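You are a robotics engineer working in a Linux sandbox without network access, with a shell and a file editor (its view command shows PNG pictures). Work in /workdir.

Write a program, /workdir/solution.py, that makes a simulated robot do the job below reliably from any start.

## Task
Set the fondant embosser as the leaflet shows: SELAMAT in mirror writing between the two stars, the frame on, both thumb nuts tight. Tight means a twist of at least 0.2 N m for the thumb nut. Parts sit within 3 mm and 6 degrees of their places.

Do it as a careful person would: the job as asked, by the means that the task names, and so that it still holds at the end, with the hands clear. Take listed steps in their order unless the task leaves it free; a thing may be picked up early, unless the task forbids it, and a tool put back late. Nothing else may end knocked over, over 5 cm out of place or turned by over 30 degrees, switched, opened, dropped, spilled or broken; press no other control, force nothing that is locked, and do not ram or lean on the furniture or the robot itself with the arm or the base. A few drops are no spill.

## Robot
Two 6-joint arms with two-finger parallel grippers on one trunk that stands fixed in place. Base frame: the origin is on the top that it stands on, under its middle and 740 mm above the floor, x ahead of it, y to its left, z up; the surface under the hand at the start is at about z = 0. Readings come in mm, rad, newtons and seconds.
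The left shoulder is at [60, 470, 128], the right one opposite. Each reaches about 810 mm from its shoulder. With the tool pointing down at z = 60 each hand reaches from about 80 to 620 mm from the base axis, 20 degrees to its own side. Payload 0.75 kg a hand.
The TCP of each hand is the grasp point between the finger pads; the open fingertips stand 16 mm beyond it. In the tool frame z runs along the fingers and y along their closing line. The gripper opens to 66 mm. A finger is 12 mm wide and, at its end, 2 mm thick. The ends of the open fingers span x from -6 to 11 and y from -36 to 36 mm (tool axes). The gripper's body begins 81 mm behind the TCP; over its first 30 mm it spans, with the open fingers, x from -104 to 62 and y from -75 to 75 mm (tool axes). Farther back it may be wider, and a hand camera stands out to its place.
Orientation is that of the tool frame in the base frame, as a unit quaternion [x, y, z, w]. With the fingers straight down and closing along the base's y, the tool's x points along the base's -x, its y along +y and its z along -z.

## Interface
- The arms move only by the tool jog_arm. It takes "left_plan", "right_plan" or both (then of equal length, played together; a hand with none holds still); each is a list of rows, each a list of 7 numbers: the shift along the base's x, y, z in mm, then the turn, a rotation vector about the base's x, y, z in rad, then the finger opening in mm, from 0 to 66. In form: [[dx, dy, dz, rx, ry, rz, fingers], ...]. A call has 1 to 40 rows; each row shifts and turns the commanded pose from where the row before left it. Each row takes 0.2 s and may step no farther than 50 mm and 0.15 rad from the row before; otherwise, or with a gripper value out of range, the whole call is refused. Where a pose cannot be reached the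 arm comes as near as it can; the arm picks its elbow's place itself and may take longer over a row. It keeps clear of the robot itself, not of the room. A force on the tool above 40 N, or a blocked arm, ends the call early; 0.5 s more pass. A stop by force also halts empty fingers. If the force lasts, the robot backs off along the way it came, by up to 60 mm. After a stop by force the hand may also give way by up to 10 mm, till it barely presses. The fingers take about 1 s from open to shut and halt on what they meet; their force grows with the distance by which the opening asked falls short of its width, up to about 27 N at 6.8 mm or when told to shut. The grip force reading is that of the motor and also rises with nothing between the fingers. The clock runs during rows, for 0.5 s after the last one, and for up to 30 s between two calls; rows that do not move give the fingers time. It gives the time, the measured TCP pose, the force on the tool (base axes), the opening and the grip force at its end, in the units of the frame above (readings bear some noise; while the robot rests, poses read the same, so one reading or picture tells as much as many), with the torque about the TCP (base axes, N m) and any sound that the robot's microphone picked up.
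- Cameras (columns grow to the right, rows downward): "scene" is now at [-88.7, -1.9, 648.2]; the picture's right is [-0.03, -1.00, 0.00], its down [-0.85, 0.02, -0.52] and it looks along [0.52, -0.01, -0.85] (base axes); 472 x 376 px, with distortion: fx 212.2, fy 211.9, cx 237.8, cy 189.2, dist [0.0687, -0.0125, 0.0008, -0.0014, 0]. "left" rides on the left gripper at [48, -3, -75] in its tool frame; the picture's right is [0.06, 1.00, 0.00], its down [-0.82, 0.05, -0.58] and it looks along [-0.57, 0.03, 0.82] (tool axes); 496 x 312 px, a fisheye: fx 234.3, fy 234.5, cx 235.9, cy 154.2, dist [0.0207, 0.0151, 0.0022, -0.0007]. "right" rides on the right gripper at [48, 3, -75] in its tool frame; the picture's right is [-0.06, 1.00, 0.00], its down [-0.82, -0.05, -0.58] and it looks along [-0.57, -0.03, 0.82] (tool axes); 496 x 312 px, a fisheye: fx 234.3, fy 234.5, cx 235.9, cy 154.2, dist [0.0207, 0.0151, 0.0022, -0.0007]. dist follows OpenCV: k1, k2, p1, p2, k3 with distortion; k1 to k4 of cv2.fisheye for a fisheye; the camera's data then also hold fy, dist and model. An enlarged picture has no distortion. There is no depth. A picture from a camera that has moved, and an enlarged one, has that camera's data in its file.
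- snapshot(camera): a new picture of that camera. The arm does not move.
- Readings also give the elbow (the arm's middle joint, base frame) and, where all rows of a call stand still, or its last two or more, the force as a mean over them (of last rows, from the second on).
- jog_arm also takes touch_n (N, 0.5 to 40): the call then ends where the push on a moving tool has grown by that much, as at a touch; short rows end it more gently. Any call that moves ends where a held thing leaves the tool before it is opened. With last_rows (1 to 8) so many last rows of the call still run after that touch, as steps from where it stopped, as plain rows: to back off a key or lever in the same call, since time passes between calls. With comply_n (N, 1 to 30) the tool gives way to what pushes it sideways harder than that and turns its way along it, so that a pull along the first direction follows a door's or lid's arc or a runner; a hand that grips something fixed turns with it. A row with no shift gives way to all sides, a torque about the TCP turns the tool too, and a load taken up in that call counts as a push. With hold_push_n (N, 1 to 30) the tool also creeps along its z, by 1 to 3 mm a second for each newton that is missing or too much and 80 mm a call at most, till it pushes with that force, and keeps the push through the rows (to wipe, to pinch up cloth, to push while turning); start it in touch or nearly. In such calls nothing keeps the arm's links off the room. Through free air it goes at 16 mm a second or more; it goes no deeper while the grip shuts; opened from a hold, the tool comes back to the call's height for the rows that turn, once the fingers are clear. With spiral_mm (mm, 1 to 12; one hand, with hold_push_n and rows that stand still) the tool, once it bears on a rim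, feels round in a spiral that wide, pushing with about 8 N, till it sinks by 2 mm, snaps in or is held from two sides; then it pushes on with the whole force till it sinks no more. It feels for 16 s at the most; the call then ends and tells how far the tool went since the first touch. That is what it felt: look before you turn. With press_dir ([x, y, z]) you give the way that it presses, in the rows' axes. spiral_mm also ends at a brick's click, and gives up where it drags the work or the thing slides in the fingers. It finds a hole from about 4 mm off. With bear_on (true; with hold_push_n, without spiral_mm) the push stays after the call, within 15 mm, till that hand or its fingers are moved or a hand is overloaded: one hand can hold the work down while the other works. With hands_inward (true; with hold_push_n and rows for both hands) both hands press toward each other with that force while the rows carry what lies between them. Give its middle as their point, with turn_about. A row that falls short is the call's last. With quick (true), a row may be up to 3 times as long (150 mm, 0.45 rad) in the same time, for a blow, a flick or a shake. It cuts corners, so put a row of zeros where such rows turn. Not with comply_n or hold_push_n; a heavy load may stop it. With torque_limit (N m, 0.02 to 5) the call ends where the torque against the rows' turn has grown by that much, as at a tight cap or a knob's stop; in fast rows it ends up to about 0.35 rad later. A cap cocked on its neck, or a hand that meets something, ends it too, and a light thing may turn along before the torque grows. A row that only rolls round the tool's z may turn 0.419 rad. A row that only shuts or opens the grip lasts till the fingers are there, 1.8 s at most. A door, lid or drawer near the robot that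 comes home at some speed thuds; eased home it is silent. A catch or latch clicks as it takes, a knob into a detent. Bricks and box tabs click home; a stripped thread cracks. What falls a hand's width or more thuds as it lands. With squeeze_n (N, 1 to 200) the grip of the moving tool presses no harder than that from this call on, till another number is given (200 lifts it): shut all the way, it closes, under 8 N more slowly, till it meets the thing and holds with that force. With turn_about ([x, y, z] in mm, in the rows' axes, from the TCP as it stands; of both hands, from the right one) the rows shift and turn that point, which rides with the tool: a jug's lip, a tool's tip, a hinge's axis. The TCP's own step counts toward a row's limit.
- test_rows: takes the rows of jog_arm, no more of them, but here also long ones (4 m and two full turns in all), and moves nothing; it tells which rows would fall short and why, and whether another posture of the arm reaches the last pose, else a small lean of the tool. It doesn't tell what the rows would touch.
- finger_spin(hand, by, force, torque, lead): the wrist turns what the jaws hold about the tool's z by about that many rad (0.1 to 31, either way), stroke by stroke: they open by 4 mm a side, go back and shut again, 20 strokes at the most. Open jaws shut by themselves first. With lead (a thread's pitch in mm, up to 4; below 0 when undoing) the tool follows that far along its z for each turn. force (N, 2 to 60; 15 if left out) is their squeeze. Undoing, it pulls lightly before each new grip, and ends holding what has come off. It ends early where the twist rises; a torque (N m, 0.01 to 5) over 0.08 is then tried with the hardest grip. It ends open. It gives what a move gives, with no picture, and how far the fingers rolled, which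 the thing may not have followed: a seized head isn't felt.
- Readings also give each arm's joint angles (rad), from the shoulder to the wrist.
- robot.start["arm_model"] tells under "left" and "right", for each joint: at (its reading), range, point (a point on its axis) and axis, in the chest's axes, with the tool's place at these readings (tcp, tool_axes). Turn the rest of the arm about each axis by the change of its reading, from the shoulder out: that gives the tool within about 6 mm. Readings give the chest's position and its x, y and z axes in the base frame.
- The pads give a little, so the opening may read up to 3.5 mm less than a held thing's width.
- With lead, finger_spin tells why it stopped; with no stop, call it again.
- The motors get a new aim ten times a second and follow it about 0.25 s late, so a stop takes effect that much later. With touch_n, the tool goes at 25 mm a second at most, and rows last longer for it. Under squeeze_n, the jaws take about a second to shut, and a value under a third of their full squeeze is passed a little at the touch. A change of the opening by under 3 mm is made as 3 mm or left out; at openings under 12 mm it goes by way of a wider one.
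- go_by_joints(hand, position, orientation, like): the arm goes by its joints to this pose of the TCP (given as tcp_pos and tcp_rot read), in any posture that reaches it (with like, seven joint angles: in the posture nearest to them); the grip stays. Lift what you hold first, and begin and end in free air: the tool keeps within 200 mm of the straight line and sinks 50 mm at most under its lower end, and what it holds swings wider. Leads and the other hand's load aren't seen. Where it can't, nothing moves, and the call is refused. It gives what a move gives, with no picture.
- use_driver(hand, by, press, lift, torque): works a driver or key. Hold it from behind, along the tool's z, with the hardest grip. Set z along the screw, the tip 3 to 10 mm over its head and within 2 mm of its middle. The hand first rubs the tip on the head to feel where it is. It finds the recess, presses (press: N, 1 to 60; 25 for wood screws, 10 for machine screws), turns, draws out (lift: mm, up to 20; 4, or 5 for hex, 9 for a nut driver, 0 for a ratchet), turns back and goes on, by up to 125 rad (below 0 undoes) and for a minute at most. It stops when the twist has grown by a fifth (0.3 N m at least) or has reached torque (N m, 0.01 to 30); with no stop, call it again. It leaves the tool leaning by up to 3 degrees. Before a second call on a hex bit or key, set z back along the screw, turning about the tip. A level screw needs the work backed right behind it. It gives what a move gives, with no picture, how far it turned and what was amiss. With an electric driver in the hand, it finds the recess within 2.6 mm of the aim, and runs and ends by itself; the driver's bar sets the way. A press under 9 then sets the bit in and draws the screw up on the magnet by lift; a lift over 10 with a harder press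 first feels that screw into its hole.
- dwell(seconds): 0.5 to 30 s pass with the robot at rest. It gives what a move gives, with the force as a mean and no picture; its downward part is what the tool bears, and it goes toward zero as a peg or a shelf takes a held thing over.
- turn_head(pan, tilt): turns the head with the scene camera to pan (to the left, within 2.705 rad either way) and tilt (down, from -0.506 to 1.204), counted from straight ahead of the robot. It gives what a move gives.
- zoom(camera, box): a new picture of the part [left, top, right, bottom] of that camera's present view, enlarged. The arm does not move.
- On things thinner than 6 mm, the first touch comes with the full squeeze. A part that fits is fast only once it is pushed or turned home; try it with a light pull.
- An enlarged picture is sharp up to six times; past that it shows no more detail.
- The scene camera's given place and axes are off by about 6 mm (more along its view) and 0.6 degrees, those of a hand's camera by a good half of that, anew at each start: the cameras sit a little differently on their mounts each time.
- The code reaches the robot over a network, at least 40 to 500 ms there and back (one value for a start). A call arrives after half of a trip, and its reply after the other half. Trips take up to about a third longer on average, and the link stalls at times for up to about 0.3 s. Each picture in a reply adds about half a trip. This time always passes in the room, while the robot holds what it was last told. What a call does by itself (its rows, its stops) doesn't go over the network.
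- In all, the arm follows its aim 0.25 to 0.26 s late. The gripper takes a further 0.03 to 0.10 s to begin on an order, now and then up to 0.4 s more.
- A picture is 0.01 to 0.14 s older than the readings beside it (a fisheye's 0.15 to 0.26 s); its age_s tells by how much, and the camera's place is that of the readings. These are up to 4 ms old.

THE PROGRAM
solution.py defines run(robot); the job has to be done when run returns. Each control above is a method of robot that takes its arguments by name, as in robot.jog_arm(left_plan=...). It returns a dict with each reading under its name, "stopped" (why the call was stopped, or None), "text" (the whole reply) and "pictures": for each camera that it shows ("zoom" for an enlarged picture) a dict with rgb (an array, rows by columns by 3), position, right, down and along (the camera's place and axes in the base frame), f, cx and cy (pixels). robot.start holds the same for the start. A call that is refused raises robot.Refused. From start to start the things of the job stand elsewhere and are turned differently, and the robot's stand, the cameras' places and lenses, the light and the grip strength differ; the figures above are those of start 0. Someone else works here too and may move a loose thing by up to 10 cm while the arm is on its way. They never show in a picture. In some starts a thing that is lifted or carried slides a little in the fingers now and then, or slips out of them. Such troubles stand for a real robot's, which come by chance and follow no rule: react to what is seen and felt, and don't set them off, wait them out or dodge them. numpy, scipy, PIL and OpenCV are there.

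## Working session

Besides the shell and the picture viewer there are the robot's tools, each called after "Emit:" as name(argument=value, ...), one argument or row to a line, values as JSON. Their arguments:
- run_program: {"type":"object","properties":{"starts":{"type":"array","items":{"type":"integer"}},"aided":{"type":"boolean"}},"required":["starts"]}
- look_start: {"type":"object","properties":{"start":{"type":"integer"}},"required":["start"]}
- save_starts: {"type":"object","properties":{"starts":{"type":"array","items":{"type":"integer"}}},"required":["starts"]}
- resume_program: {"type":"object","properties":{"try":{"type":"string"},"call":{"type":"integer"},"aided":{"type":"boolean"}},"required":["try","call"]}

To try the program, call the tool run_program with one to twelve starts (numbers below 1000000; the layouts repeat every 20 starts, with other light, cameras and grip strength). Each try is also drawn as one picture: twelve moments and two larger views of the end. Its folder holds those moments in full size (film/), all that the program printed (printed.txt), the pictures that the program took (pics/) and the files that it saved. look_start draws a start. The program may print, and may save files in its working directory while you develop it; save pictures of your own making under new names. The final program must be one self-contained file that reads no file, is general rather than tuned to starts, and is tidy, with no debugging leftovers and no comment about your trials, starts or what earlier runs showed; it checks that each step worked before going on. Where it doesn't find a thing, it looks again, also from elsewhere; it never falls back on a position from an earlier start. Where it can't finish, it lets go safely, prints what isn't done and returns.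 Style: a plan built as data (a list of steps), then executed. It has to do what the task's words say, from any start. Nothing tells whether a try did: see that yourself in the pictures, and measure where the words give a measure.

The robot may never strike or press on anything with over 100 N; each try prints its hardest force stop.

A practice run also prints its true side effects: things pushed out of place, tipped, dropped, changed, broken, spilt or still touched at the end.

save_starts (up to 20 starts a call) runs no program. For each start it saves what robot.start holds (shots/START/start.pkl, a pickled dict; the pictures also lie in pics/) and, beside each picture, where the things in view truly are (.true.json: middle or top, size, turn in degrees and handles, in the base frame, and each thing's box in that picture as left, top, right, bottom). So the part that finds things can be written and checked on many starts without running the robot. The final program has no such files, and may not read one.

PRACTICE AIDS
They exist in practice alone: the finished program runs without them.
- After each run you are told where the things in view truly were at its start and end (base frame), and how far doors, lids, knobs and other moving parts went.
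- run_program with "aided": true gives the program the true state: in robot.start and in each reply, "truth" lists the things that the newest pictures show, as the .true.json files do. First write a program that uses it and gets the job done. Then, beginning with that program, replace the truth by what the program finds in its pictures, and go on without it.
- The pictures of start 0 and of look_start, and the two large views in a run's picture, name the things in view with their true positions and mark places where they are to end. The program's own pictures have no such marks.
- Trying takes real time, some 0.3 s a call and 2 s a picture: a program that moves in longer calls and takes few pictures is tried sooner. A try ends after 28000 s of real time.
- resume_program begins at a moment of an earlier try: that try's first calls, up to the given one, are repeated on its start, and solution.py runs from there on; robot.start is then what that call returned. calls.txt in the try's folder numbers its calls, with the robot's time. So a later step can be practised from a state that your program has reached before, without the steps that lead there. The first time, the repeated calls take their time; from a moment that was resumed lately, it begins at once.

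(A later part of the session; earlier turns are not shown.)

```bash
cd /workdir; cat src/e_world.py src/f_survey.py
```

```text
# ---------------------------------------------------------------- what stands where

BOARD = ((-150, -420, 0), (150, 420, BOARD_TOP))
FRAME_REST = ((66, -124, BOARD_TOP), (134, 124, BOARD_TOP + 10))
RESTS = [((66, y - 5, BOARD_TOP), (134, y + 5, BOARD_TOP + 10)) for y in (-118, 118)]
BED = [((-40, -160, 0), (40, 160, POCKET_FLOOR)), ((-28.5, -156, 0), (28.5, 156, PLATE_TOP)),
       *[((-4, y - 4, 0), (4, y + 4, STUD_TOP)) for y in (-STUD_Y, STUD_Y)]]
SEATED_TILE = [((-13, -12.5, 0), (13, 12.5, BODY_TOP)), ((-10.5, -10, 0), (10.5, 10, GLYPH_TOP))]
LEAFLET = ((0, -218, 0), (100, 218, 285))
TABLE = ((-2000, -2000, -50), (2000, 2000, 0))
TRUNK = [((-90, -30, 0), (30, 30, 700)), ((-60, -60, 0), (60, 60, 12))]

SURE = spread(1.5, 1.5, 0.015, 0.02)

# A seat's pose is in the bed's axes. Above it lie the rim on which a part lands if it misses, the height from which
# it is lined up, and the height at which it may be let go. The slack is how well it has to be lined up.
Seat = collections.namedtuple("Seat", "name kind pose rim hover home slack")
TILE_SEATS = [Seat(f"the {glyph} in pocket {k + 1}", glyph, flat(0, (4 - k) * PITCH, POCKET_FLOOR),
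                   PLATE_TOP - POCKET_FLOOR, 27, 2.2, (0.4, 1.5, 0.02, 0.01)) for k, glyph in enumerate(ROW)]
FRAME_SEAT = Seat("the frame", "frame", flat(0, 0, FRAME_LEVEL), STUD_TOP - FRAME_LEVEL, 14, 4,
                  (0.5, 1.5, 0.008, 0.003))
NUT_SEATS = [Seat(f"the {side} thumb nut", "nut", flat(0, y, NUT_LEVEL), STUD_TOP - NUT_LEVEL, 14, 12,
                  (0.5, 1.5, 0.015, 0.1)) for side, y in (("left", STUD_Y), ("right", -STUD_Y))]
SEATS = [*TILE_SEATS, FRAME_SEAT, *NUT_SEATS]


class Thing:
    """A tile (its kind is its glyph, or "?" while that can't be read), the frame or a nut."""

    def __init__(self, kind, T, doubt=SURE):
        self.kind, self.pose, self.doubt = kind, T, doubt

    @property
    def shape(self):
        return SHAPES[self.kind]

    @property
    def blocks(self):
        return [(self.pose, box) for box in (self.shape.boxes if self.kind == "frame" else [self.shape.bounds])]


def twins(kind):
    """The turns that leave a part looking the same."""
    count = 12 if kind == "nut" else 2 if kind in ("S", "*", "?", "frame") else 1
    return [flat(0, 0, 0, 2 * np.pi * k / count) for k in range(count)]


def offset_from(goal, thing):
    """The step from the goal to the thing, leaving out turns that make no difference."""
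    step = min((step_between(goal @ twin, thing.pose) for twin in twins(thing.kind)), key=lambda s: norm(s[3:]))
    return step * (1, 1, 1, 1, 1, thing.kind != "nut")


class World:
    def __init__(self, feet):
        self.bed = self.board = self.leaflet = None
        self.feet, self.things = feet, []

    def on_table(self, points):
        """Which points lie on the table round the board, and off the arms' feet."""
        off_feet = [np.linalg.norm((points - foot)[:, :2], axis=1) > 115 for foot in self.feet]
        return np.all(off_feet, 0) & (np.abs(apply(inv(self.board), points)[:, 1]) < 530)

    def level(self, x, y):
        """The height of what lies under this place."""
        return BOARD_TOP * (box_gap(apply(inv(self.board), (x, y, 1)), BOARD) < 0) + PLATE_TOP * self.over_bed(x, y)

    def over_bed(self, x, y, margin=0):
        return box_gap(apply(inv(self.bed), (x, y, BOARD_TOP + 1)), SHAPES["bed"].bounds) < margin

    def lacking(self):
        """How many parts of each kind are yet to be found; a tile that can't be read stands for any."""
        lack = collections.Counter(seat.kind for seat in SEATS)
        lack.subtract(thing.kind for thing in self.things)
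        lack["?"] += sum(lack[glyph] for glyph in GLYPHS)
        return lack

    def rename(self, thing, glyph):
        """If that makes one too many of the glyph, another tile was misread from afar."""
        thing.kind = glyph
        for other in self.things:
            if other is not thing and other.kind == glyph and other.doubt is not SURE and self.lacking()[glyph] < 0:
                other.kind = "?"

    def at_seat(self, seat):
        """The part that a hand has seen in the seat, if it is the right one. A nut may be anywhere on its stud."""
        aside, above = {"nut": (6, 10), "frame": (6, 2.2)}.get(seat.kind, (2.5, 2.2))
        for thing in (thing for thing in self.things if thing.kind == seat.kind and thing.doubt is SURE):
            off = offset_from(self.bed @ seat.pose, thing)
            if norm(off[:2]) < aside and off[2] < above and norm(off[3:]) < 0.09:
                return thing
        return None

    def seated(self):
        return [thing for thing in map(self.at_seat, SEATS) if thing is not None]

    def move_bed(self, T):
        """The bed lies loose; what sits on it goes with it."""
        bed = flat(*T[:2, 3], BOARD_TOP, yaw_of(T))
        for thing in self.seated():
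            thing.pose = bed @ inv(self.bed) @ thing.pose
        self.bed = bed

    def bed_now(self):
        """The bed's shape with as much of the assembly as is on it, and the parts that this shape includes."""
        tiles, frame = [self.at_seat(seat) for seat in TILE_SEATS], self.at_seat(FRAME_SEAT)
        if not all(tiles):
            return SHAPES["bed"], []
        return (SHAPES["clamped bed"], tiles + [frame]) if frame else (SHAPES["set bed"], tiles)

    def next_part(self, seat):
        """The part to be dealt with next for this seat: one astray on the bed, the uppermost first, one that fits,
        or one yet unread."""
        seated, goal = self.seated(), self.bed @ seat.pose
        loose = sorted((t for t in self.things if t not in seated), key=lambda t: norm(t.pose[:3, 3] - goal[:3, 3]))
        astray = sorted((t for t in loose if self.over_bed(*t.pose[:2, 3], 5)), key=lambda t: -t.pose[2, 3])
        fitting = [t for kind in (seat.kind, "?") for t in loose if t.kind == kind]
        return next(iter(astray + fitting), None)

    def clamped(self, thing):
        """Whether a part that comes later in the assembly holds this one down."""
        later = {"nut": [], "frame": NUT_SEATS}.get(thing.kind, [FRAME_SEAT, *NUT_SEATS])
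        return any(map(self.at_seat, later)) and self.over_bed(*thing.pose[:2, 3]) and thing.pose[2, 3] < 38

    def fallen(self, thing):
        """The pose of a thing that has fallen back onto its lowest face."""
        T = thing.pose
        axis = np.abs(T[2, :3]).argmax()
        up = T[:3, axis] * np.sign(T[2, axis])
        T = moved(T, np.r_[0, 0, 0, np.cross(up, Z)])
        return raised(T, self.level(*T[:2, 3]) - apply(T, corners(thing.shape.bounds))[:, 2].min())

    def resting(self, shape, T, eye):
        """The pose shifted along the line of sight from the eye, to the farthest place where there is room for it,
        but not through the board."""
        shifts = np.arange(-40, 70, 0.5)[:, None] * unit(eye - T[:3, 3])
        points = apply(T, shape.edges[::2, :3]) + shifts[:, None]
        gaps = np.min([box_gap(apply(inv(place), points), box).min(1) for place, box in self.obstacles()], 0)
        soles = np.c_[points.mean(1)[:, :2], points[..., 2].min(1) + 2]
        sunk = np.cumsum(box_gap(apply(inv(self.board), soles[::-1]), BOARD) < 0)[::-1] > 0
        return moved(T, shifts[np.argmax((gaps > -2) & ~sunk)] + 2.2 * unit(eye - T[:3, 3]))

    def covers(self, thing):
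        """What may hide a part of the thing."""
        return self.blocks(thing) + [(self.bed, box) for box in SHAPES["bed"].boxes[1:]]

    def blocks(self, *but):
        return [block for thing in self.things if thing not in but for block in thing.blocks]

    def obstacles(self, but=None):
        fixed = [(np.eye(4), box) for box in [TABLE, *TRUNK]] + [(self.board, box) for box in [BOARD, *RESTS]]
        fixed += [(self.bed, box) for box in BED] + [(self.leaflet, LEAFLET)] * (self.leaflet is not None)
        row = [tile for tile in map(self.at_seat, TILE_SEATS) if tile not in (None, but)]
        return fixed + [(tile.pose, box) for tile in row for box in SEATED_TILE] + self.blocks(but, *row)

    def free_spots(self, but, arms):
        """Level places with room round them: two that all the arms reach well, and one near each arm."""
        if but.kind == "frame":
            return [apply(self.board, np.mean(FRAME_REST, 0)) + 5 * Z]
        grid = np.array([(x, y, self.level(x, y) + 6) for x in range(120, 440, 10) for y in range(-300, 301, 10)])
        blocks = [(np.eye(4), TRUNK[1]), (self.board, FRAME_REST), (self.bed, SHAPES["bed"].bounds), *self.blocks(but)]
        room = np.min([box_gap(apply(inv(T), grid), box) for T, box in blocks], 0)
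        rim = np.abs(apply(inv(self.board), grid)[:, :2]) - BOARD[1][:2]
        comfort = np.minimum(np.minimum(room, np.abs(rim.max(1)) + 6), 42) - 8 * (grid[:, 2] < BOARD_TOP)
        reach = [np.linalg.norm(grid[:, :2] - arm.pivots[0][:2], axis=1) for arm in arms]
        strains = [np.maximum(np.max(reach, 0) - 500, 0) / 4] * 2 + [np.abs(r - 380) / 10 for r in reach]
        spots = []
        for strain in strains:
            best = np.argmax(comfort - strain)
            if comfort[best] > 20:
                spots.append(grid[best] - 6 * Z)
            comfort[np.linalg.norm(grid - grid[best], axis=1) < 35] = 0
        return spots


# ---------------------------------------------------------------- how to hold a part, and by which way to bring it

Grasp = collections.namedtuple("Grasp", "pose width cost")
Leg = collections.namedtuple("Leg", "arm grasp start end last")

DOWN = np.diag([-1.0, 1, -1])
HAND = np.array(list(itertools.product((-104, -50, 0, 62), (-75, -38, 0, 38, 75), (-81, -111, -150))), float)
SPARE_OPENING, CLEAR_HEIGHT = 12, 90


def grasps_of(kind):
    """Each grasp leans about the closing line; its pose is the tool's in the part's axes. A tile is held by the ends
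    of its body, by the ends of its foot, by its sides, or by its top and bottom. The frame is held across its width,
    deep between the fingers where there is room below it, or else by one rail."""
    def grasp(yaw, lean, height, beyond, aside, width, cost, tilt=0):
        hand = pose(turn(tilt * X) @ turn(yaw * Z) @ turn(np.radians(lean) * Y) @ DOWN, height * Z)
        return Grasp(hand @ pose(at=(-aside, 0, beyond - 16)), width, cost)

    ends = (np.pi / 2, -np.pi / 2)
    if kind == "frame":
        across = [grasp(yaw, lean, 4.5, beyond, 3.5, 52, cost + abs(lean) / 8)
                  for yaw in ends for lean in range(-18, 19, 6) for beyond, cost in ((7.5, 0), (2.7, 5))]
        rail = [grasp(yaw, lean, 0, beyond, 3.5, 12, cost)
                for yaw in ends for lean in (0, -15, 15) for beyond, cost in ((5.5, 3), (3, 7))]
        return across + [held._replace(pose=pose(turn(roll * Y), (x, 0, 4)) @ held.pose, cost=held.cost + 4 * abs(roll))
                         for held in rail for x in (-20, 20) for roll in (0, -0.35, 0.35)]
    above, below = ([s * lean for lean in leans for s in (-1, 1)] for leans in ((25, 40, 50, 65), (90, 115, 135, 165)))
    if kind == "nut":
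        return ([grasp(0, 0, 14, 6.5, 0, 27, 0)]
                + [grasp(yaw, lean, 14, 5, 3, 27, 1) for yaw in ends for lean in above]
                + [grasp(yaw, lean, 11.5, 4.5, 3, 27, 1) for yaw in ends for lean in below])
    return ([grasp(yaw, lean, 14, 6, 2.5, 26, abs(lean) / 8) for yaw in ends for lean in (0, -10, 10)]
            + [grasp(yaw, lean, 15, 4.5, 3, 26, 1) for yaw in ends for lean in above]
            + [grasp(yaw, lean, 17, 4, 3, 26, 1.5) for yaw in ends for lean in (-90, 90)]
            + [grasp(yaw, lean, 3, 4.5, 3, 34, 1.5) for yaw in ends for lean in below]
            + [grasp(yaw, lean, 12, 4.5, 3, 20, 3) for yaw in (0, np.pi) for lean in (0, *above, *below)]
            + [grasp(yaw, 0, 12, 4.5, 3, 23.5, 6, tilt) for yaw in (0, np.pi) for tilt in ends])


def gap_to(obstacles, points):
    return min(box_gap(apply(inv(T), points), box).min() for T, box in obstacles)


def aloft(tool):
    """The pose straight above, at which the hand and its load clear all that lies on the table."""
    return raised(tool, max(25, CLEAR_HEIGHT - tool[2, 3], 75 - apply(tool, HAND)[:, 2].min()))


def way_out(tool):
    """The steepest direction in which the open fingers leave what lies between them."""
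    return unit(Z - tool[2, 1] * tool[:3, 1])


def strain_of(arm, grasp, T, obstacles):
    """How awkward it is to hold a part in this pose, the more so if that went wrong before; None if the arm can't."""
    tool = T @ grasp.pose
    tilt = np.arccos(np.clip(-tool[2, 2], -1, 1))
    if tilt > 0.9 or norm((tool[:3, 3] - 200 * tool[:3, 2] - arm.pivots[0])[:2]) > 620:
        return None
    hand = gap_to(obstacles, apply(tool, HAND))
    q = arm.joints_for(tool) if hand > 10 else None
    above = None if q is None else arm.joints_for(aloft(tool), q)
    if above is None:
        return None
    elbow, wrist = np.minimum(q, above)[[ELBOW, WRIST]]
    if elbow < 0.55 or wrist < 0.35 or min(arm.leeway(q), arm.leeway(above)) < 0.15:
        return None
    fingers = np.vstack(finger_points(grasp.width) + finger_points(grasp.width + SPARE_OPENING))
    gap = gap_to(obstacles, np.vstack([apply(tool, fingers) + out * way_out(tool) for out in (0, 10, 20)]))
    foot = arm.foot_gap(q, np.vstack([HAND, fingers]))
    if gap < -0.5 or foot < -12:
        return None
    mishaps = sum(norm(step_between(tool, other) / (30, 30, 150, 0.2, 0.2, 0.2)) < 1 for other in arm.mishaps)
    return (2 * tilt + max(0, 3 - gap) + max(0, 35 - hand) / 8 + 8 * max(0, 0.85 - elbow) + 4 * max(0, 0.6 - wrist)
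            + 3 * max(0, abs(q[ROLL]) - 2.5) + max(0, 10 - foot) / 2 + 3 * mishaps)


def rests_of(thing, spots):
    """The poses in which a part may be put down on the way: upright, on one of its sides, or as it lies now."""
    if thing.kind == "frame":
        return [flat(*spot, yaw) for spot in spots for yaw in (0, np.pi)]
    stances = [turn(k * np.pi / 2 * X) for k in (0, -1, 1)]
    if max(stance[2] @ thing.pose[2, :3] for stance in stances) < 0.6:
        stances.append(thing.pose[:3, :3])
    rests = []
    for stance in stances:
        points = corners(thing.shape.bounds) @ stance.T
        lying = pose(stance, -np.r_[points.mean(0)[:2], points[:, 2].min()])
        rests += [flat(*spot, k * np.pi / 4) @ lying for spot in spots for k in range(8)]
    return rests


def tipped(rest, grasp, kind, angle):
    """The rest pose tipped about the closing line, onto an edge from which the part falls back by itself."""
    T = moved(rest, np.r_[0, 0, 0, angle * (rest @ grasp.pose)[:3, 1]])
    bounds = corners(SHAPES[kind].bounds)
    return raised(T, apply(rest, bounds)[:, 2].min() - apply(T, bounds)[:, 2].min())


def first_leg(world, arms, thing, goal):
    """The first leg of the easiest way that takes the thing to the goal, or with no goal, to stand upright.
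    None if there is no way."""
    obstacles, grasps = world.obstacles(thing), grasps_of(thing.kind)
    holds, rests = list(itertools.product(arms, grasps)), rests_of(thing, world.free_spots(thing, arms))
< truncated lines 280-308 >
...ind)]:
        finishes += [(k, strain + swing(end) + blindness(holds[k][1], end), end)
                     for k, strain in strains(raised(end, 3)).items()
                     if holds[k][1].pose[2, 2] < -0.95 and holds[k][1].width > 20]
    for start in [thing.pose @ twin for twin in twins("nut")] if thing.kind == "nut" else [thing.pose]:
        for k, strain in strains(start).items():
            if k not in reached or strain < reached[k][0]:
                reached[k] = strain, Leg(*holds[k], start, None, False)
    for _ in range(4):
        ways = [onward(k, strain, end, True) for k, strain, end in finishes if k in reached]
        further = dict(reached)
        for index, rest in enumerate([] if ways else rests):
            puts = [onward(k, *putting(k, index), False) for k in reached if putting(k, index)]
            if not puts:
                continue
            cost, leg = min(puts, key=lambda put: put[0])
            if goal is None and rest[2, 2] > 0.9:
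                ways.append((cost, leg))
            for k, strain in taking(index).items():
                if k not in further or cost + strain + 10 < further[k][0]:
                    further[k] = cost + strain + 10, leg
        if ways:
            return min(ways, key=lambda way: way[0])[1]
        reached = further
    return None
# ---------------------------------------------------------------- finding the parts

FIELD = [(x, y, z) for x, half in ((30, 360), (130, 590), (600, 590)) for y in (-half, half) for z in (0, 40)]
MIDDLE = (325, 0)
PLATE = ((-27, -155, PLATE_TOP), (27, 155, 45))
BEHIND_TRUNK = ((-60, -50, 0), (45, 50, 20))

# The ways in which a part may lie: upright, on its side, upside down, or leaning on something.
# Each has an oddness, and its tilts and spins in degrees.
STANCES = [(0, [(0, 0)]), (1, [(90, 0)]), (1, [(180, 0)]),
           (2, list(itertools.product(range(15, 180, 15), range(0, 180, 15))))]


def largest_patch(mask):
    count, labels, stats, _ = cv2.connectedComponentsWithStats(mask.astype(np.uint8))
    return np.argwhere(labels == 1 + stats[1:, 4].argmax())[:, ::-1] if count > 1 else np.zeros((0, 2), int)


def along_sight(view, T, length):
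    """The covariance of a pose whose distance from the camera may be off by this length."""
    ray = np.r_[length * unit(T[:3, 3] - view.camera[:3, 3]), 0, 0, 0]
    return np.outer(ray, ray)


class Surveyor:
    def __init__(self, robot, world):
        self.robot, self.world, self.correction = robot, world, np.eye(4)

    def survey(self):
        """Finds everything anew with the scene camera."""
        if self.world.board is None:
            self.robot.turn_head(pan=0.0, tilt=1.0)
        self.read_scene(self.panorama())

    def read_scene(self, view):
        world = self.world
        if world.board is None:
            self.find_board(view)
        self.find_bed(view)
        self.take_in_wood(view)
        self.find_leaflet(view)
        known, world.things = {seat.name: world.at_seat(seat) for seat in SEATS}, []
        self.find_frame(view, known[FRAME_SEAT.name])
        for seat in (*NUT_SEATS, *TILE_SEATS):
            self.check_seat(view, seat, known[seat.name])
        self.search(view, 0.72)

    def panorama(self):
        """One large picture of the field, put together from enlarged ones."""
        lens = self.robot.snapshot(camera="scene")["pictures"]["scene"]
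        points, f = apply(inv(camera_pose(lens)), FIELD), 1300
        left, top, right, bottom = zoom_box(lens, points, 0)
        outline = f * points[:, :2] / points[:, 2:]
        origin, size = outline.min(0), np.ptp(outline, axis=0).astype(int).tolist()
        rgb = np.zeros((size[1], size[0], 3), np.uint8)
        for y in np.linspace(top, bottom - 63, 2 + (bottom - top - 64) // 58).astype(int).tolist():
            for x in np.linspace(left, right - 79, 2 + (right - left - 80) // 74).astype(int).tolist():
                part = self.robot.zoom(camera="scene", box=[x, y, x + 79, y + 63])["pictures"]["zoom"]
                scale = f / part["f"]
                warp = np.c_[scale * np.eye(2), -scale * np.array([part["cx"], part["cy"]]) - origin]
                cv2.warpAffine(part["rgb"], warp, size, rgb, cv2.INTER_LINEAR, cv2.BORDER_TRANSPARENT)
        picture = {"rgb": rgb, "f": f, "cx": -origin[0], "cy": -origin[1]}
        record("pano", {**part, **picture, "rgb": cv2.imencode(".png", rgb)[1]}, self.correction, self.world.board, self.world.bed, [(t.kind, t.pose, t.doubt is SURE) for t in self.world.things], SPY[0].truth)  # DBG
        return View(picture, self.correction @ camera_pose(lens))

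    def take_in_wood(self, view):
        """Other colours are told from that of the board."""
        wood = view.region(self.world.board, BOARD) & (self.marked(view).covered == 0)
        if wood.any():
            view.wood = np.median(view.image[wood][::7], 0)

    def marked(self, view):
        """The view with all that is known marked in it. On the bed's plate, only paleness tells nothing."""
        def hulls(blocks):
            return [apply(T, corners(np.add(box, [[-2], [2]]))) for T, box in blocks if T is not None]

        world = self.world
        view = view.behind([], hulls([(world.bed, SHAPES["bed"].bounds)]))
        view = view.behind([], [apply(world.bed, corners(PLATE))], PALE)
        return view.behind([], hulls([(world.leaflet, SHAPES["leaflet"].bounds), (np.eye(4), BEHIND_TRUNK)]
                                     + world.blocks()))

    # the large things

    def find_flat(self, view, shape, z, cov, depths=(0,)):
        """Seeks a large thing that lies at height z anywhere on the table, first as seen from above."""
        top = view.from_above(z + BOARD_TOP)
        found = [guess for yaw in np.arange(-4, 5) * 0.3
                 for guess in top.guesses(shape, flat(*MIDDLE, z, yaw), spread(70, 0.1, 1e-4, 0.12), 3)]
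        fits = [top.fit(shape, T, spread(8, 0.1, 1e-4, 0.03), 2) for _, T in sorted(found, key=lambda f: -f[0])[:8]]
        starts = [moved(fit.pose, depth * view.camera[:3, 2])
                  for fit in sorted(fits, key=lambda fit: -fit.share)[:3] for depth in depths]
        return max((view.fit(shape, T, cov) for T in starts), key=lambda fit: fit.share)

    def level_on(self, view, T, z):
        """Mends the camera's place from a thing that is known to lie level at this height, and gives its pose."""
        level = flat(*T[:2, 3], z, yaw_of(T))
        self.correction, view.camera = (level @ inv(T) @ place for place in (self.correction, view.camera))
        return level

    def find_board(self, view):
        """The board also tells how the camera is tilted; the bed, with its many edges, best tells how far it is."""
        fit = self.find_flat(view, SHAPES["board"], 0, spread(8, 6, 0.012, 0.01), (-30, -15, 0, 15, 30))
        note("board", fit.share, step_between(np.eye(4), fit.pose))  # DBG
        if fit.share < 0.45:
            raise Trouble("the board is nowhere to be seen")
        board = self.level_on(view, fit.pose, 0)
        self.find_bed(view)
        bed = self.world.bed
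        fit = view.fit(SHAPES["bed"], bed, spread(1, 0.5, 0.002, 0.01) + along_sight(view, bed, 12))
        if fit.share > 0.7:
            board = self.level_on(view, fit.pose, BOARD_TOP) @ inv(bed) @ board
            board = self.level_on(view, view.fit(SHAPES["board"], board, spread(3, 0.3, 0.008, 0.01)).pose, 0)
        self.world.board = board

    def find_bed(self, view):
        world, (shape, parts), fit = self.world, self.world.bed_now(), None
        if world.bed is not None:
            covers = [block for thing in world.seated() if thing not in parts for block in thing.blocks]
            fit = view.behind(covers).fit(shape, world.bed, spread(4, 0.5, 0.002, 0.03))
        if fit is None or fit.share < 0.5:
            fit = self.find_flat(view, shape, BOARD_TOP, spread(3, 0.5, 0.002, 0.015))
        note("bed", fit.share, step_between(np.eye(4), fit.pose))  # DBG
        if fit.share < 0.35:
            raise Trouble("the bed is nowhere to be seen")
        world.move_bed(fit.pose)

    def find_leaflet(self, view):
        """The leaflet is the one large white thing off the board; it leans back from its lower edge."""
        self.world.leaflet = None
        top = self.marked(view).from_above(4)
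        white = (top.pale > 0.75) & ~top.region(self.world.board, BOARD)
        white = cv2.morphologyEx(white.astype(np.uint8), cv2.MORPH_CLOSE, np.ones((3, 3)))
        patch = largest_patch(cv2.morphologyEx(white, cv2.MORPH_OPEN, np.ones((3, 27))))
        if len(patch) > 500:
            ends = top.on_level(cv2.approxPolyDP(cv2.convexHull(patch), 3, True), 4)
            a, b = min(zip(ends, np.roll(ends, 1, 0)), key=lambda e: (e[0] + e[1])[0] - norm(e[0] - e[1]))
            T = flat(*(a + b) / 2, np.arctan((a - b)[0] / (b - a)[1])) @ pose(turn(0.35 * Y))
            self.world.leaflet = view.fit(SHAPES["leaflet"], T, spread(15, 0.5, 0.01, 0.02)).pose

    def find_frame(self, view, known):
        """The frame is the one large purple thing. It may lie at any height, or lean with one rail on something."""
        leaflet = [apply(T, corners(SHAPES["leaflet"].bounds)) for T in [self.world.leaflet] if T is not None]
        top, fits = view.behind([], leaflet).from_above(30), []
        patch = largest_patch(cv2.erode(np.uint8(top.purple > 0.7), np.ones((3, 3))))
        if len(patch) < 500:
            return
        outline = view.project(top.on_level(cv2.boxPoints(cv2.minAreaRect(patch)), 30))
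        for z, roll in itertools.product((4, 18, 30, 44, 58), np.arange(-3, 4) * 0.27):
            ring = view.on_level(outline, z)
            length = max(np.diff(ring, axis=0), key=norm)
            T = flat(*ring.mean(0), np.arctan(-length[0] / (length[1] + 1e-9))) @ pose(turn(roll * Y))
            fits.append(view.fit(SHAPES["frame"], T @ flat(0, 0, -FRAME_TOP / 2), spread(4, 6, 0.08, 0.02)))
        fit = max(fits, key=lambda fit: fit.share)
        note("frame", fit.share, step_between(np.eye(4), fit.pose))  # DBG
        frame = Thing("frame", fit.pose, spread(3, 4, 0.04, 0.01))
        same = known and norm(np.diff(view.project(np.array([known.pose[:3, 3], fit.pose[:3, 3]])), axis=0)) < 14
        if fit.share > 0.4:
            self.world.things.append(known if same else frame)

    # the small things

    def check_seat(self, view, seat, known):
        """A part that a hand has seen seated stays so for as long as this picture agrees."""
        world, goal = self.world, self.world.bed @ seat.pose
        doubt = spread(1, 3 if seat.kind == "nut" else 1, 0.01, 0.015)
        view = view.behind(world.covers(None))
        fit = view.fit(SHAPES[seat.kind], known.pose if known else goal, doubt, 2)
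        off = offset_from(goal, Thing(seat.kind, fit.pose))
        if fit.share < 0.5 or norm(off[:2]) > 3 or norm(off[3:]) > 0.09:
            return
        if seat.kind == "nut":
            agrees = fit.share > 0.6
        else:
            agrees = known is not None or view.read_glyph(fit.pose, doubt, 3)[0].kind == seat.kind
        note("  seat", seat.kind, agrees, fit.share, step_between(goal, fit.pose))  # DBG
        if agrees:
            world.things.append(known or Thing(seat.kind, fit.pose, 4 * doubt))

    def search(self, view, least):
        """Adds the tiles and nuts that the view shows with at least this score; of too many, only the best."""
        world, top = self.world, view.from_above(26)
        grid = top.on_level(np.indices(top.size).T, 26)
        for kind in [kind for kind in ("nut", "?") if world.lacking()[kind] > 0]:
            tried, found = np.uint8(~world.on_table(grid)).reshape(top.covered.shape), []
            for _ in range(world.lacking()[kind] + 3):
                marked = self.marked(view)
                top = marked.from_above(26)
                mask = np.float32(top.amber > 0.6 if kind == "nut" else (top.pale > 0.75) + 2 * (top.purple > 0.6))
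                heat = (cv2.GaussianBlur(mask, (0, 0), 5) - 1.2 * cv2.GaussianBlur(mask, (0, 0), 16)) * (tried == 0)
                _, peak, _, pixel = cv2.minMaxLoc(heat)
                if peak < (0.1 if world.lacking()[kind] > 0 else 0.3):
                    break
                cv2.circle(tried, pixel, 8, 1, -1)
                note("  peak", kind, peak, top.on_level(pixel, 26))  # DBG
                score, thing = self.identify(marked, kind, top.on_level(pixel, 26)[0])
                if score > least:
                    thing.pose = world.resting(thing.shape, thing.pose, view.camera[:3, 3])
                    world.things.append(thing)
                    found.append((score, thing))
            for _, thing in sorted(found, key=lambda f: (f[1].kind != "?", f[0]))[:max(0, -world.lacking()[kind])]:
                world.things.remove(thing)

    def identify(self, view, kind, point):
        """Tries how a tile or nut near this point may lie; gives the way that fits best, and its score."""
        found = []
        dbg = []  # DBG
        middle = view.on_level(view.project(point), self.world.level(*point[:2]) + 14)[0]
        rough, fine = view.close_up(middle, 1), view.close_up(middle, 2)
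        for oddness, stances in STANCES:
            poses = [flat(*middle, yaw) @ pose(turn(np.radians(tilt) * X)) @ flat(0, 0, -14, np.radians(spin))
                     for tilt, spin in stances if kind != "nut" or spin == 0 for yaw in np.arange(-3.14, 3.13, 0.262)]
            guesses = sorted((rough.explains(kind, T, 11) for T in poses), key=lambda guess: -guess[0])
            starts = []
            for _, T in guesses[:4 + len(guesses) // 20]:
                if all(norm(offset_from(other, Thing(kind, T))[3:]) > 0.2 + 0.1 * oddness for other in starts):
                    starts.append(T)
            found += [self.examine(fine, kind, T, oddness) for T in starts[:10]]
            dbg.append(max(found[-len(starts[:10]):], key=lambda f: f[0])[1].dbg)  # DBG
            score, thing = max(found, key=lambda f: f[0])
            if score > 1.33 and thing.kind != "?":
                break
        note("  found", thing.kind, float(score), *dbg)  # DBG
        return score, thing

    def examine(self, view, kind, T, oddness):
        """The part that fits best near this pose, and its score."""
        cov = spread(1.5, 1, 0.12 if oddness > 1 else 0.02, 0.12) + along_sight(view, T, 8)
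        reading = view.rate(kind, T, cov)
        if kind != "nut":
            reading, clear = view.read_glyph(reading.pose, cov, 3)
            kind = reading.kind if clear and self.world.lacking()[reading.kind] > 0 else "?"
        thing = Thing(kind, reading.pose, spread(3, 3, 0.06, 0.06))
        thing.dbg = (kind, round(np.degrees(tilt_of(thing.pose))), round(reading.score, 2), round(100 * np.diff(getattr(view, "rival", (0, 0)))[0]))  # DBG
        return reading.score - 0.06 * oddness, thing
```

```bash
cd /workdir; sed -n 274,315p src/e_world.py; cat src/d_arm.py
```

```text
def first_leg(world, arms, thing, goal):
    """The first leg of the easiest way that takes the thing to the goal, or with no goal, to stand upright.
    None if there is no way."""
    obstacles, grasps = world.obstacles(thing), grasps_of(thing.kind)
    holds, rests = list(itertools.product(arms, grasps)), rests_of(thing, world.free_spots(thing, arms))

    def swing(end):
        return norm(step_between(thing.pose, end)[3:]) * {"frame": 10, "nut": 0}.get(thing.kind, 0.1)

    def blindness(grasp, end):
        """The hand's camera should look toward the bed's middle, so that much of the bed shows."""
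        inward = (world.bed - end)[:2, 3]
        return (norm(inward) + inward @ (end @ grasp.pose)[:2, 0]) / 92

    def strains(T):
        found = {k: strain_of(arm, grasp, T, obstacles) for k, (arm, grasp) in enumerate(holds)}
        return {k: strain + holds[k][1].cost for k, strain in found.items() if strain is not None}

    @functools.cache
    def putting(k, index):
        (arm, grasp), rest = holds[k], rests[index]
        upright = rest[2, 2] > 0.9 and grasp.width == 26
        angles = (0, -0.2, 0.2, -0.36, 0.36) if upright and grasp.pose[2, 2] > -0.9 else (0,)
        ends = [(tipped(rest, grasp, thing.kind, angle), 4 * abs(angle)) for angle in angles]
        found = [(strain_of(arm, grasp, end, obstacles), extra + swing(end), end) for end, extra in ends]
        return min(((s + extra, end) for s, extra, end in found if s is not None), key=lambda f: f[0], default=None)

    def onward(k, strain, end, last):
        """The cost of the way that goes on with this hold to the end, and that way's first leg."""
        cost, leg = reached[k]
        return cost + strain, leg._replace(end=end, last=last) if leg.end is None else leg

    taking, finishes, reached = functools.cache(lambda index: strains(rests[index])), [], {}
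    for end in [] if goal is None else [goal @ twin for twin in twins(thing.kind)]:
        finishes += [(k, strain + swing(end) + blindness(holds[k][1], end), end)
                     for k, strain in strains(raised(end, 3)).items()
                     if holds[k][1].pose[2, 2] < -0.95 and holds[k][1].width > 20]
    for start in [thing.pose @ twin for twin in twins("nut")] if thing.kind == "nut" else [thing.pose]:
        for k, strain in strains(start).items():
            if k not in reached or strain < reached[k][0]:
                reached[k] = strain, Leg(*holds[k], start, None, False)
# ---------------------------------------------------------------- an arm with soft joints and untrue readings

JOINTS = [0, 1, 3, 4, 5, 6]
SHOULDER, ELBOW, WRIST, ROLL = 1, 2, 4, 5
PLAY = np.array([2.3, 0, 5, 1.1, 2.3, 2.2]) / 1000
SCATTER = np.array([1.5, 2.5, 3.5, 1.8, 2.5, 2.2]) / 1000
SAG = np.r_[0, 0, -7, 0, 0, 0, 4.6e-5, 2.5e-5, 4.5e-5, np.zeros(6)]
SAG_COV = np.diag(np.square(np.r_[2, 2, 5, 0.02, 0.02, 0.01, 5e-6, 5e-6, 5e-6, SCATTER]))
FAULT_COV = np.diag(np.square([6, 6, 2] + [0.04] * 6 + [1.5] * 3 + [0.007] * 3))
WOBBLE = spread(0.7, 0.7, 0.005, 0.005)
WIDE_BOX = [106, 50, 366, 230]


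class Trouble(Exception):
    """A step did not go as planned."""


class Arm:
    """Moves one hand and keeps track of where it truly is.

    Each joint comes to rest short of its aim, so the aim is given a lead. The lead is learnt on the way; it is made
    of an offset of the commanded pose, the sag of shoulder and elbow, friction, and a rest that changes with posture.
    The readings are off by a fault: a shift of the base, an offset of each joint, a shift and turn of the tool.
    The fault is learnt from sights of the bed.
    """

    def __init__(self, robot, side):
        start = robot.start
        model = start["arm_model"][side]
        chest = pose(np.array(start["chest axes"]).T, start["chest position"])
        self.robot, self.side, self.lens = robot, side, start["pictures"][side]
        self.zero, self.limits = np.array(model["at"])[JOINTS], np.array(model["range"])[JOINTS]
        self.pivots = apply(chest, model["point"])[JOINTS]
        self.axes = unit(np.array(model["axis"])[JOINTS] @ chest[:3, :3].T)
        self.end = chest @ pose(Rotation.from_matrix(np.array(model["tool_axes"]).T).as_matrix(), model["tcp"])
        self.handed = np.sign(self.axes[ROLL] @ self.end[:3, 2])
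        self.fault, self.fault_cov, self.sights, self.mount = np.zeros(15), FAULT_COV, [], np.eye(4)
        self.read(start)
        self.aim, self.sag, self.sag_cov, self.opening = self.q, SAG, SAG_COV, 66.0
        self.eye, self.mishaps = inv(self.model(self.q)[0]) @ camera_pose(self.lens), []

    # kinematics

    def model(self, q):
        """The tool's pose at these joint angles, and its step for a turn of each joint."""
        R, at, axes, pivots = np.eye(3), np.zeros(3), [], []
        for axis, pivot, angle in zip(self.axes, self.pivots, q - self.zero):
            axes.append(R @ axis)
            pivots.append(R @ pivot + at)
            R = R @ turn(axis * angle)
            at = pivots[-1] - R @ pivot
        T = pose(R, at) @ self.end
        return T, np.hstack([np.cross(axes, T[:3, 3] - pivots), axes]).T

    def solve(self, T, q):
        for _ in range(25):
            here, moves = self.model(q)
            change = np.linalg.lstsq(moves, step_between(here, T), rcond=None)[0]
            q = q + change / max(1, np.abs(change).max() / 0.5)
            if np.abs(change).max() < 1e-5:
                return q
        return None

    def tool_at(self, q):
        T = self.model(q + self.fault[3:9])[0] @ pose(turn(self.fault[12:]), self.fault[9:12])
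        return moved(T, self.fault[:3])

    @property
    def tool(self):
        return self.tool_at(self.q)

    def joints_for(self, T, near=None):
        """The joint readings at which the tool truly has this pose, or None if it is out of reach."""
        T = moved(T, -self.fault[:3]) @ inv(pose(turn(self.fault[12:]), self.fault[9:12]))
        if near is None:
            out, now = T[:3, 3] - 200 * T[:3, 2] - self.pivots[0], self.pivots[4] - self.pivots[0]
            near = np.array([self.zero[0] + self.axes[0, 2] * wrap(np.arctan2(*out[1::-1]) - np.arctan2(*now[1::-1])),
                             0.2, 1.25, 0, 1.7, 0])
            near[5] = yaw_of(inv(self.model(near)[0]) @ T)
        q = self.solve(T, near)
        if q is None:
            return None
        q = wrap(q - self.fault[3:9])
        if self.leeway(q) < -0.04 or q[ELBOW] < 0.25 or q[WRIST] < 0.15:
            return None
        return np.clip(q, *(self.limits + (0.04, -0.04)).T)

    def leeway(self, q):
        return min((q - self.limits[:, 0]).min(), (self.limits[:, 1] - q).min())

    def foot_gap(self, q, points):
        """How far these points of the hand keep from the arm's own foot and column."""
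        points = apply(self.model(q)[0], points)
        return np.min(np.linalg.norm((points - self.pivots[0])[:, :2], axis=1) - np.where(points[:, 2] < 80, 128, 42))

    # learning the fault

    def fault_moves(self, q):
        T, moves = self.model(q + self.fault[3:9])
        return np.hstack([np.eye(6)[:, :3], moves, np.kron(np.eye(2), T[:3, :3])])

    def doubt(self, point):
        """How far a thing at this point may seem to be off, seen from the hand."""
        moves = self.fault_moves(self.q)
        return carried(2 * (moves @ self.fault_cov @ moves.T + WOBBLE), point - self.tool[:3, 3])

    def learn(self, fit, true_pose):
        lever = self.tool[:3, 3] - fit.pose[:3, 3]
        seen_from = true_pose @ inv(fit.pose) @ self.tool
        self.sights = [s for s in self.sights if np.abs(s[0] - self.q).max() > 0.06]
        self.sights.append((self.q, seen_from, np.linalg.inv(carried(fit.cov, lever) + WOBBLE)))
        for _ in range(3):
            known = np.linalg.inv(FAULT_COV)
            pull = -known @ self.fault
            for q, tool, weight in self.sights:
                moves = self.fault_moves(q)
                known = known + moves.T @ weight @ moves
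                pull = pull + moves.T @ weight @ step_between(self.tool_at(q), tool)
            self.fault_cov = np.linalg.inv(known)
            self.fault = self.fault + self.fault_cov @ pull

    # looking

    def look(self, points=None):
        """An enlarged picture of the points, or else of all round the fingertips."""
        box = WIDE_BOX
        if points is not None:
            box = zoom_box(self.lens, apply(inv(self.tool @ self.mount @ self.eye), points), 110)
        picture = self.robot.zoom(camera=self.side, box=box)["pictures"]["zoom"]
        return View(picture, self.tool @ self.mount @ inv(self.model(self.q)[0]) @ camera_pose(picture))

    def fingers(self):
        return [apply(self.tool, finger) for finger in finger_points(self.width + 1.5, (-1, 16, 40, 70))]

    def find_fingertips(self, view):
        """Tells from the fingertips in the picture how the camera sits on the hand."""
        fit = view.fit(fingertip_shape(self.width), self.tool, spread(3, 3.5, 0.004, 0.005))
        note("tips", self.side, fit.share, step_between(self.tool, fit.pose))  # DBG
        if fit.share > 0.7:
            self.mount = inv(fit.pose) @ self.tool @ self.mount
        return fit.share > 0.7

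    # moving

    def read(self, reply):
        q = np.array(reply[f"{self.side}_joint angles"])[JOINTS]
        T, moves = self.model(q)
        self.q = q + np.linalg.pinv(moves[:3]) @ (reply[f"{self.side}_tcp_pos"] - T[:3, 3])
        self.width, self.twist = reply[f"{self.side}_gripper_width"], -T[:3, 2] @ reply[f"{self.side}_wrist_torque"]

    def jog(self, rows, **limits):
        """Plays the rows. After a stop, or a row out of reach, the aim is no longer where it was sent."""
        reply = self.robot.jog_arm(**{f"{self.side}_plan": rows}, **limits)
        self.read(reply)
        if reply["stopped"] or "out of reach" in reply["text"]:
            self.aim, self.sag, self.sag_cov = self.q, np.r_[np.zeros(6), self.sag[6:]], SAG_COV
        return reply

    def send(self, aims, rest=2):
        rows, last = [], self.model(self.aim)[0]
        for T in (self.model(q)[0] for q in aims):
            step, last = step_between(last, T), T
            parts = 1 + int(max(norm(step[:3]) / 48, norm(step[3:]) / 0.145))
            rows += [[*(step / parts).tolist(), self.opening]] * parts
        rows += [[0.0] * 6 + [self.opening]] * rest
        self.aim = aims[-1] if len(aims) else self.aim
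        for first in range(0, len(rows), 40):
            reply = self.jog(rows[first:first + 40])
            if reply["stopped"]:
                raise Trouble(f"the {self.side} arm stopped: {reply['stopped']}")

    def lead_terms(self, q, way):
        """How each unknown adds to the lead of joints that have come to q this way (1 or -1 for each)."""
        T, moves = self.model(q)
        lever = moves[2] - 100 * np.cross(moves[3:].T, T[:3, 2])[:, 2]
        offset = np.linalg.pinv(moves)
        return np.c_[offset[:, :3], offset[:, 3:] @ T[:3, :3], np.diag(lever)[:, 1:3],
                     np.diag(way * np.abs(lever))[:, SHOULDER], np.eye(6)]

    def follow(self, path, free=True):
        """Takes the joints along the path. In free air, where they come to rest tells more about their lead."""
        kept = np.r_[np.ones(9), np.full(6, np.exp(-0.1 - norm(path[-1] - self.q) / 0.5))]
        self.sag, self.sag_cov = kept * self.sag, np.outer(kept, kept) * self.sag_cov + (1 - kept ** 2) * SAG_COV
        before = self.q  # DBG
        mark, lead, way, aims = self.q, self.aim - self.q, np.zeros(6), []
        for q in path:
            going = np.abs(q - mark) > 0.0003
            way, mark = np.where(going, np.sign(q - mark), way), np.where(going, q, mark)
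            aims.append(q + np.where(way != 0, self.lead_terms(q, way) @ self.sag + way * PLAY, lead))
        if len(aims) == 1:
            aims = [self.aim + part * (aims[0] - self.aim) for part in (0.55, 0.85, 1)]
        self.send(aims)
        record("move", self.side, before, path[-1], way, self.aim, self.q, self.sag, len(path), free)  # DBG
        if free and norm(step_between(self.tool, self.tool_at(path[-1])) * (1, 1, 1, 150, 150, 150)) > 25:
            raise Trouble(f"the {self.side} arm fell short of its place")
        if free:
            terms = self.lead_terms(path[-1], way)[way != 0]
            doubt = terms @ self.sag_cov @ terms.T + np.diag(SCATTER[way != 0] ** 2)
            gain = self.sag_cov @ terms.T @ np.linalg.inv(doubt)
            self.sag = self.sag + gain @ (path[-1] - self.q)[way != 0]
            self.sag_cov = self.sag_cov - gain @ terms @ self.sag_cov

    def line(self, start, T, stride):
        """Joint angles that take the tool from the start angles to the pose, or near it, in a straight line."""
        near = start if np.abs(step_between(self.tool_at(start), T)[3:]).max() < 0.5 else None
        for _ in range(12):
            goal = self.joints_for(T, near)
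            if goal is not None:
                break
            T = moved(T, 4 * unit((self.pivots[0] - T[:3, 3]) * (1, 1, 0)))
        else:
            raise Trouble(f"the {self.side} arm can't reach its place")
        origin = self.tool_at(start)[:3, 3]
        count = 1 + int(1.5 * max(norm(T[:3, 3] - origin) / stride, np.abs(goal - start).max() / 0.16))
        path = []
        for t in (0.5 - 0.5 * np.cos(np.pi * (k + 1) / count) for k in range(count)):
            blend = start + t * (goal - start)
            q = self.joints_for(pose(self.tool_at(blend)[:3, :3], origin + t * (T[:3, 3] - origin)), blend)
            path.append(blend if q is None else q)
        return path

    def goto(self, *poses, stride=40, free=True):
        path = [self.q]
        for T in poses:
            path += self.line(path[-1], T, stride)
        self.follow(path[1:], free)

    def settle(self, goal, part, slack, above=0.0, tries=7):
        """Nudges the part (a pose in the tool's axes) to where the shoulder alone would lower it onto the goal.

        A joint that moves lands a little off, so only those are moved that gain more than they scatter.
        The slack is what is good enough: sideways, in height, in tilt and in yaw.
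        """
        weights = 1 / np.array(slack)[[0, 0, 1, 2, 2, 3]]
        for attempt in range(tries):
            here = self.tool @ part
            moves = self.model(self.q + self.fault[3:9])[1]
            moves[:3] += np.cross(moves[3:].T, here[:3, 3] - self.tool[:3, 3]).T
            miss, options = step_between(here, goal), []
            for chosen in itertools.product((0, 1), repeat=5):
                used = np.insert(chosen, SHOULDER, 1).astype(bool)
                A = weights[:, None] * moves * used
                change = np.linalg.lstsq(A, weights * miss, rcond=None)[0] * used
                left = norm(weights * miss - A @ change)
                options.append((left ** 2 + 0.5 * np.sum(np.delete(A * SCATTER, SHOULDER, 1) ** 2), left, change))
            change = np.zeros(6) if options[0][1] < 1 else min(options[1:], key=lambda option: option[0])[2]
            change[SHOULDER] = 0
            rise = miss[2] + above - moves[2] @ change
            if abs(rise) > slack[1] * (1 + attempt / 4):
                change[SHOULDER] = rise / moves[2, SHOULDER]
            if not change.any():
                break
            self.follow([self.q + change])
        note("  settle", attempt, options[0][1], step_between(self.tool @ part, goal))  # DBG

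    def lower(self, depth):
        """Lowers the tool with the shoulder alone; what it meets on the way is pressed only lightly."""
        change = np.eye(6)[SHOULDER] * -depth / self.model(self.q)[1][2, SHOULDER]
        count = 3 + int(abs(depth) / 3)
        self.follow([self.q + change * (k + 1) / count for k in range(count)], free=False)

    def touch_down(self):
        self.jog([[0.0, 0.0, -8.0, 0.0, 0.0, 0.0, self.opening]] * 20, touch_n=15)

    def wiggle_to(self, T, radius=1.4):
        """Goes slowly to the pose in small circles, so that the load doesn't stay caught on an edge."""
        path = np.array(self.line(self.q, T, 0.6))
        levers = np.linalg.norm(self.model(self.q)[1][:2, [0, WRIST]], axis=0)
        angles = np.arange(len(path) - 3)[:, None] - (0, np.pi / 2)
        path[:-3, [0, WRIST]] += radius * np.sin(angles) / levers
        self.follow(path, free=False)

    def relax(self):
        """Takes friction's part out of the shoulder's lead, so that the arm won't creep while the wrist rolls."""
        aim = self.aim.copy()
        aim[SHOULDER] = self.q[SHOULDER] + self.lead_terms(self.q, np.zeros(6))[SHOULDER] @ self.sag
        self.send([aim], rest=0)

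    @property
    def rolled(self):
        """The angle that the wrist is sent to, counted the way that a nut in the fingers tightens."""
        return self.handed * self.aim[ROLL]

    def roll(self, angle, rows=14, rest=0, **limits):
        """Rolls the wrist to this angle, and tells whether a rising twist stopped it.
        The commanded pose turns about its axis without the offset, so that the other joints stand still."""
        T, change = self.model(self.aim)[0], angle - self.rolled
        axis = T[:3, :3] @ turn(-self.sag[3:6]) @ Z
        self.aim = self.solve(moved(T, (0, 0, 0, *axis * change)), self.aim + self.handed * change * np.eye(6)[ROLL])
        plan = [[0.0, 0.0, 0.0, *(axis * change / rows).tolist(), self.opening]] * rows
        plan += [[0.0] * 6 + [self.opening]] * rest
        reply = self.jog(plan, **limits)
        note("  roll", self.rolled, self.tool[:3, 3], self.width, reply[f"{self.side}_finger_force"], self.twist, [(t["centre"], t["yaw"]) for t in reply.get("truth", []) if "nut" in t["name"] and norm(t["centre"] - self.tool[:3, 3]) < 50])  # DBG
        if reply["stopped"] and "torque" not in reply["stopped"]:
            raise Trouble(f"the {self.side} arm stopped: {reply['stopped']}")
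        return bool(reply["stopped"])

    def twist_home(self, wanted):
        """Rolls on in small steps till the twist has grown to what is wanted or the fingers slip; gives the twist."""
        twist, peak, stalls, width = 0, 0, 0, self.width
        for _ in range(14):
            self.roll(self.rolled + 0.04, 2, rest=4)
            steady, twist = (twist + self.twist) / 2, self.twist
            peak, stalls = max(peak, steady), stalls + 1 if peak > max(steady, 0.6 * wanted) else 0
            if peak > wanted or stalls > 2 or self.width < width - 0.9:
                break
        return peak

    def grip(self, opening):
        self.opening = float(opening)
        self.send([], rest=3)
```

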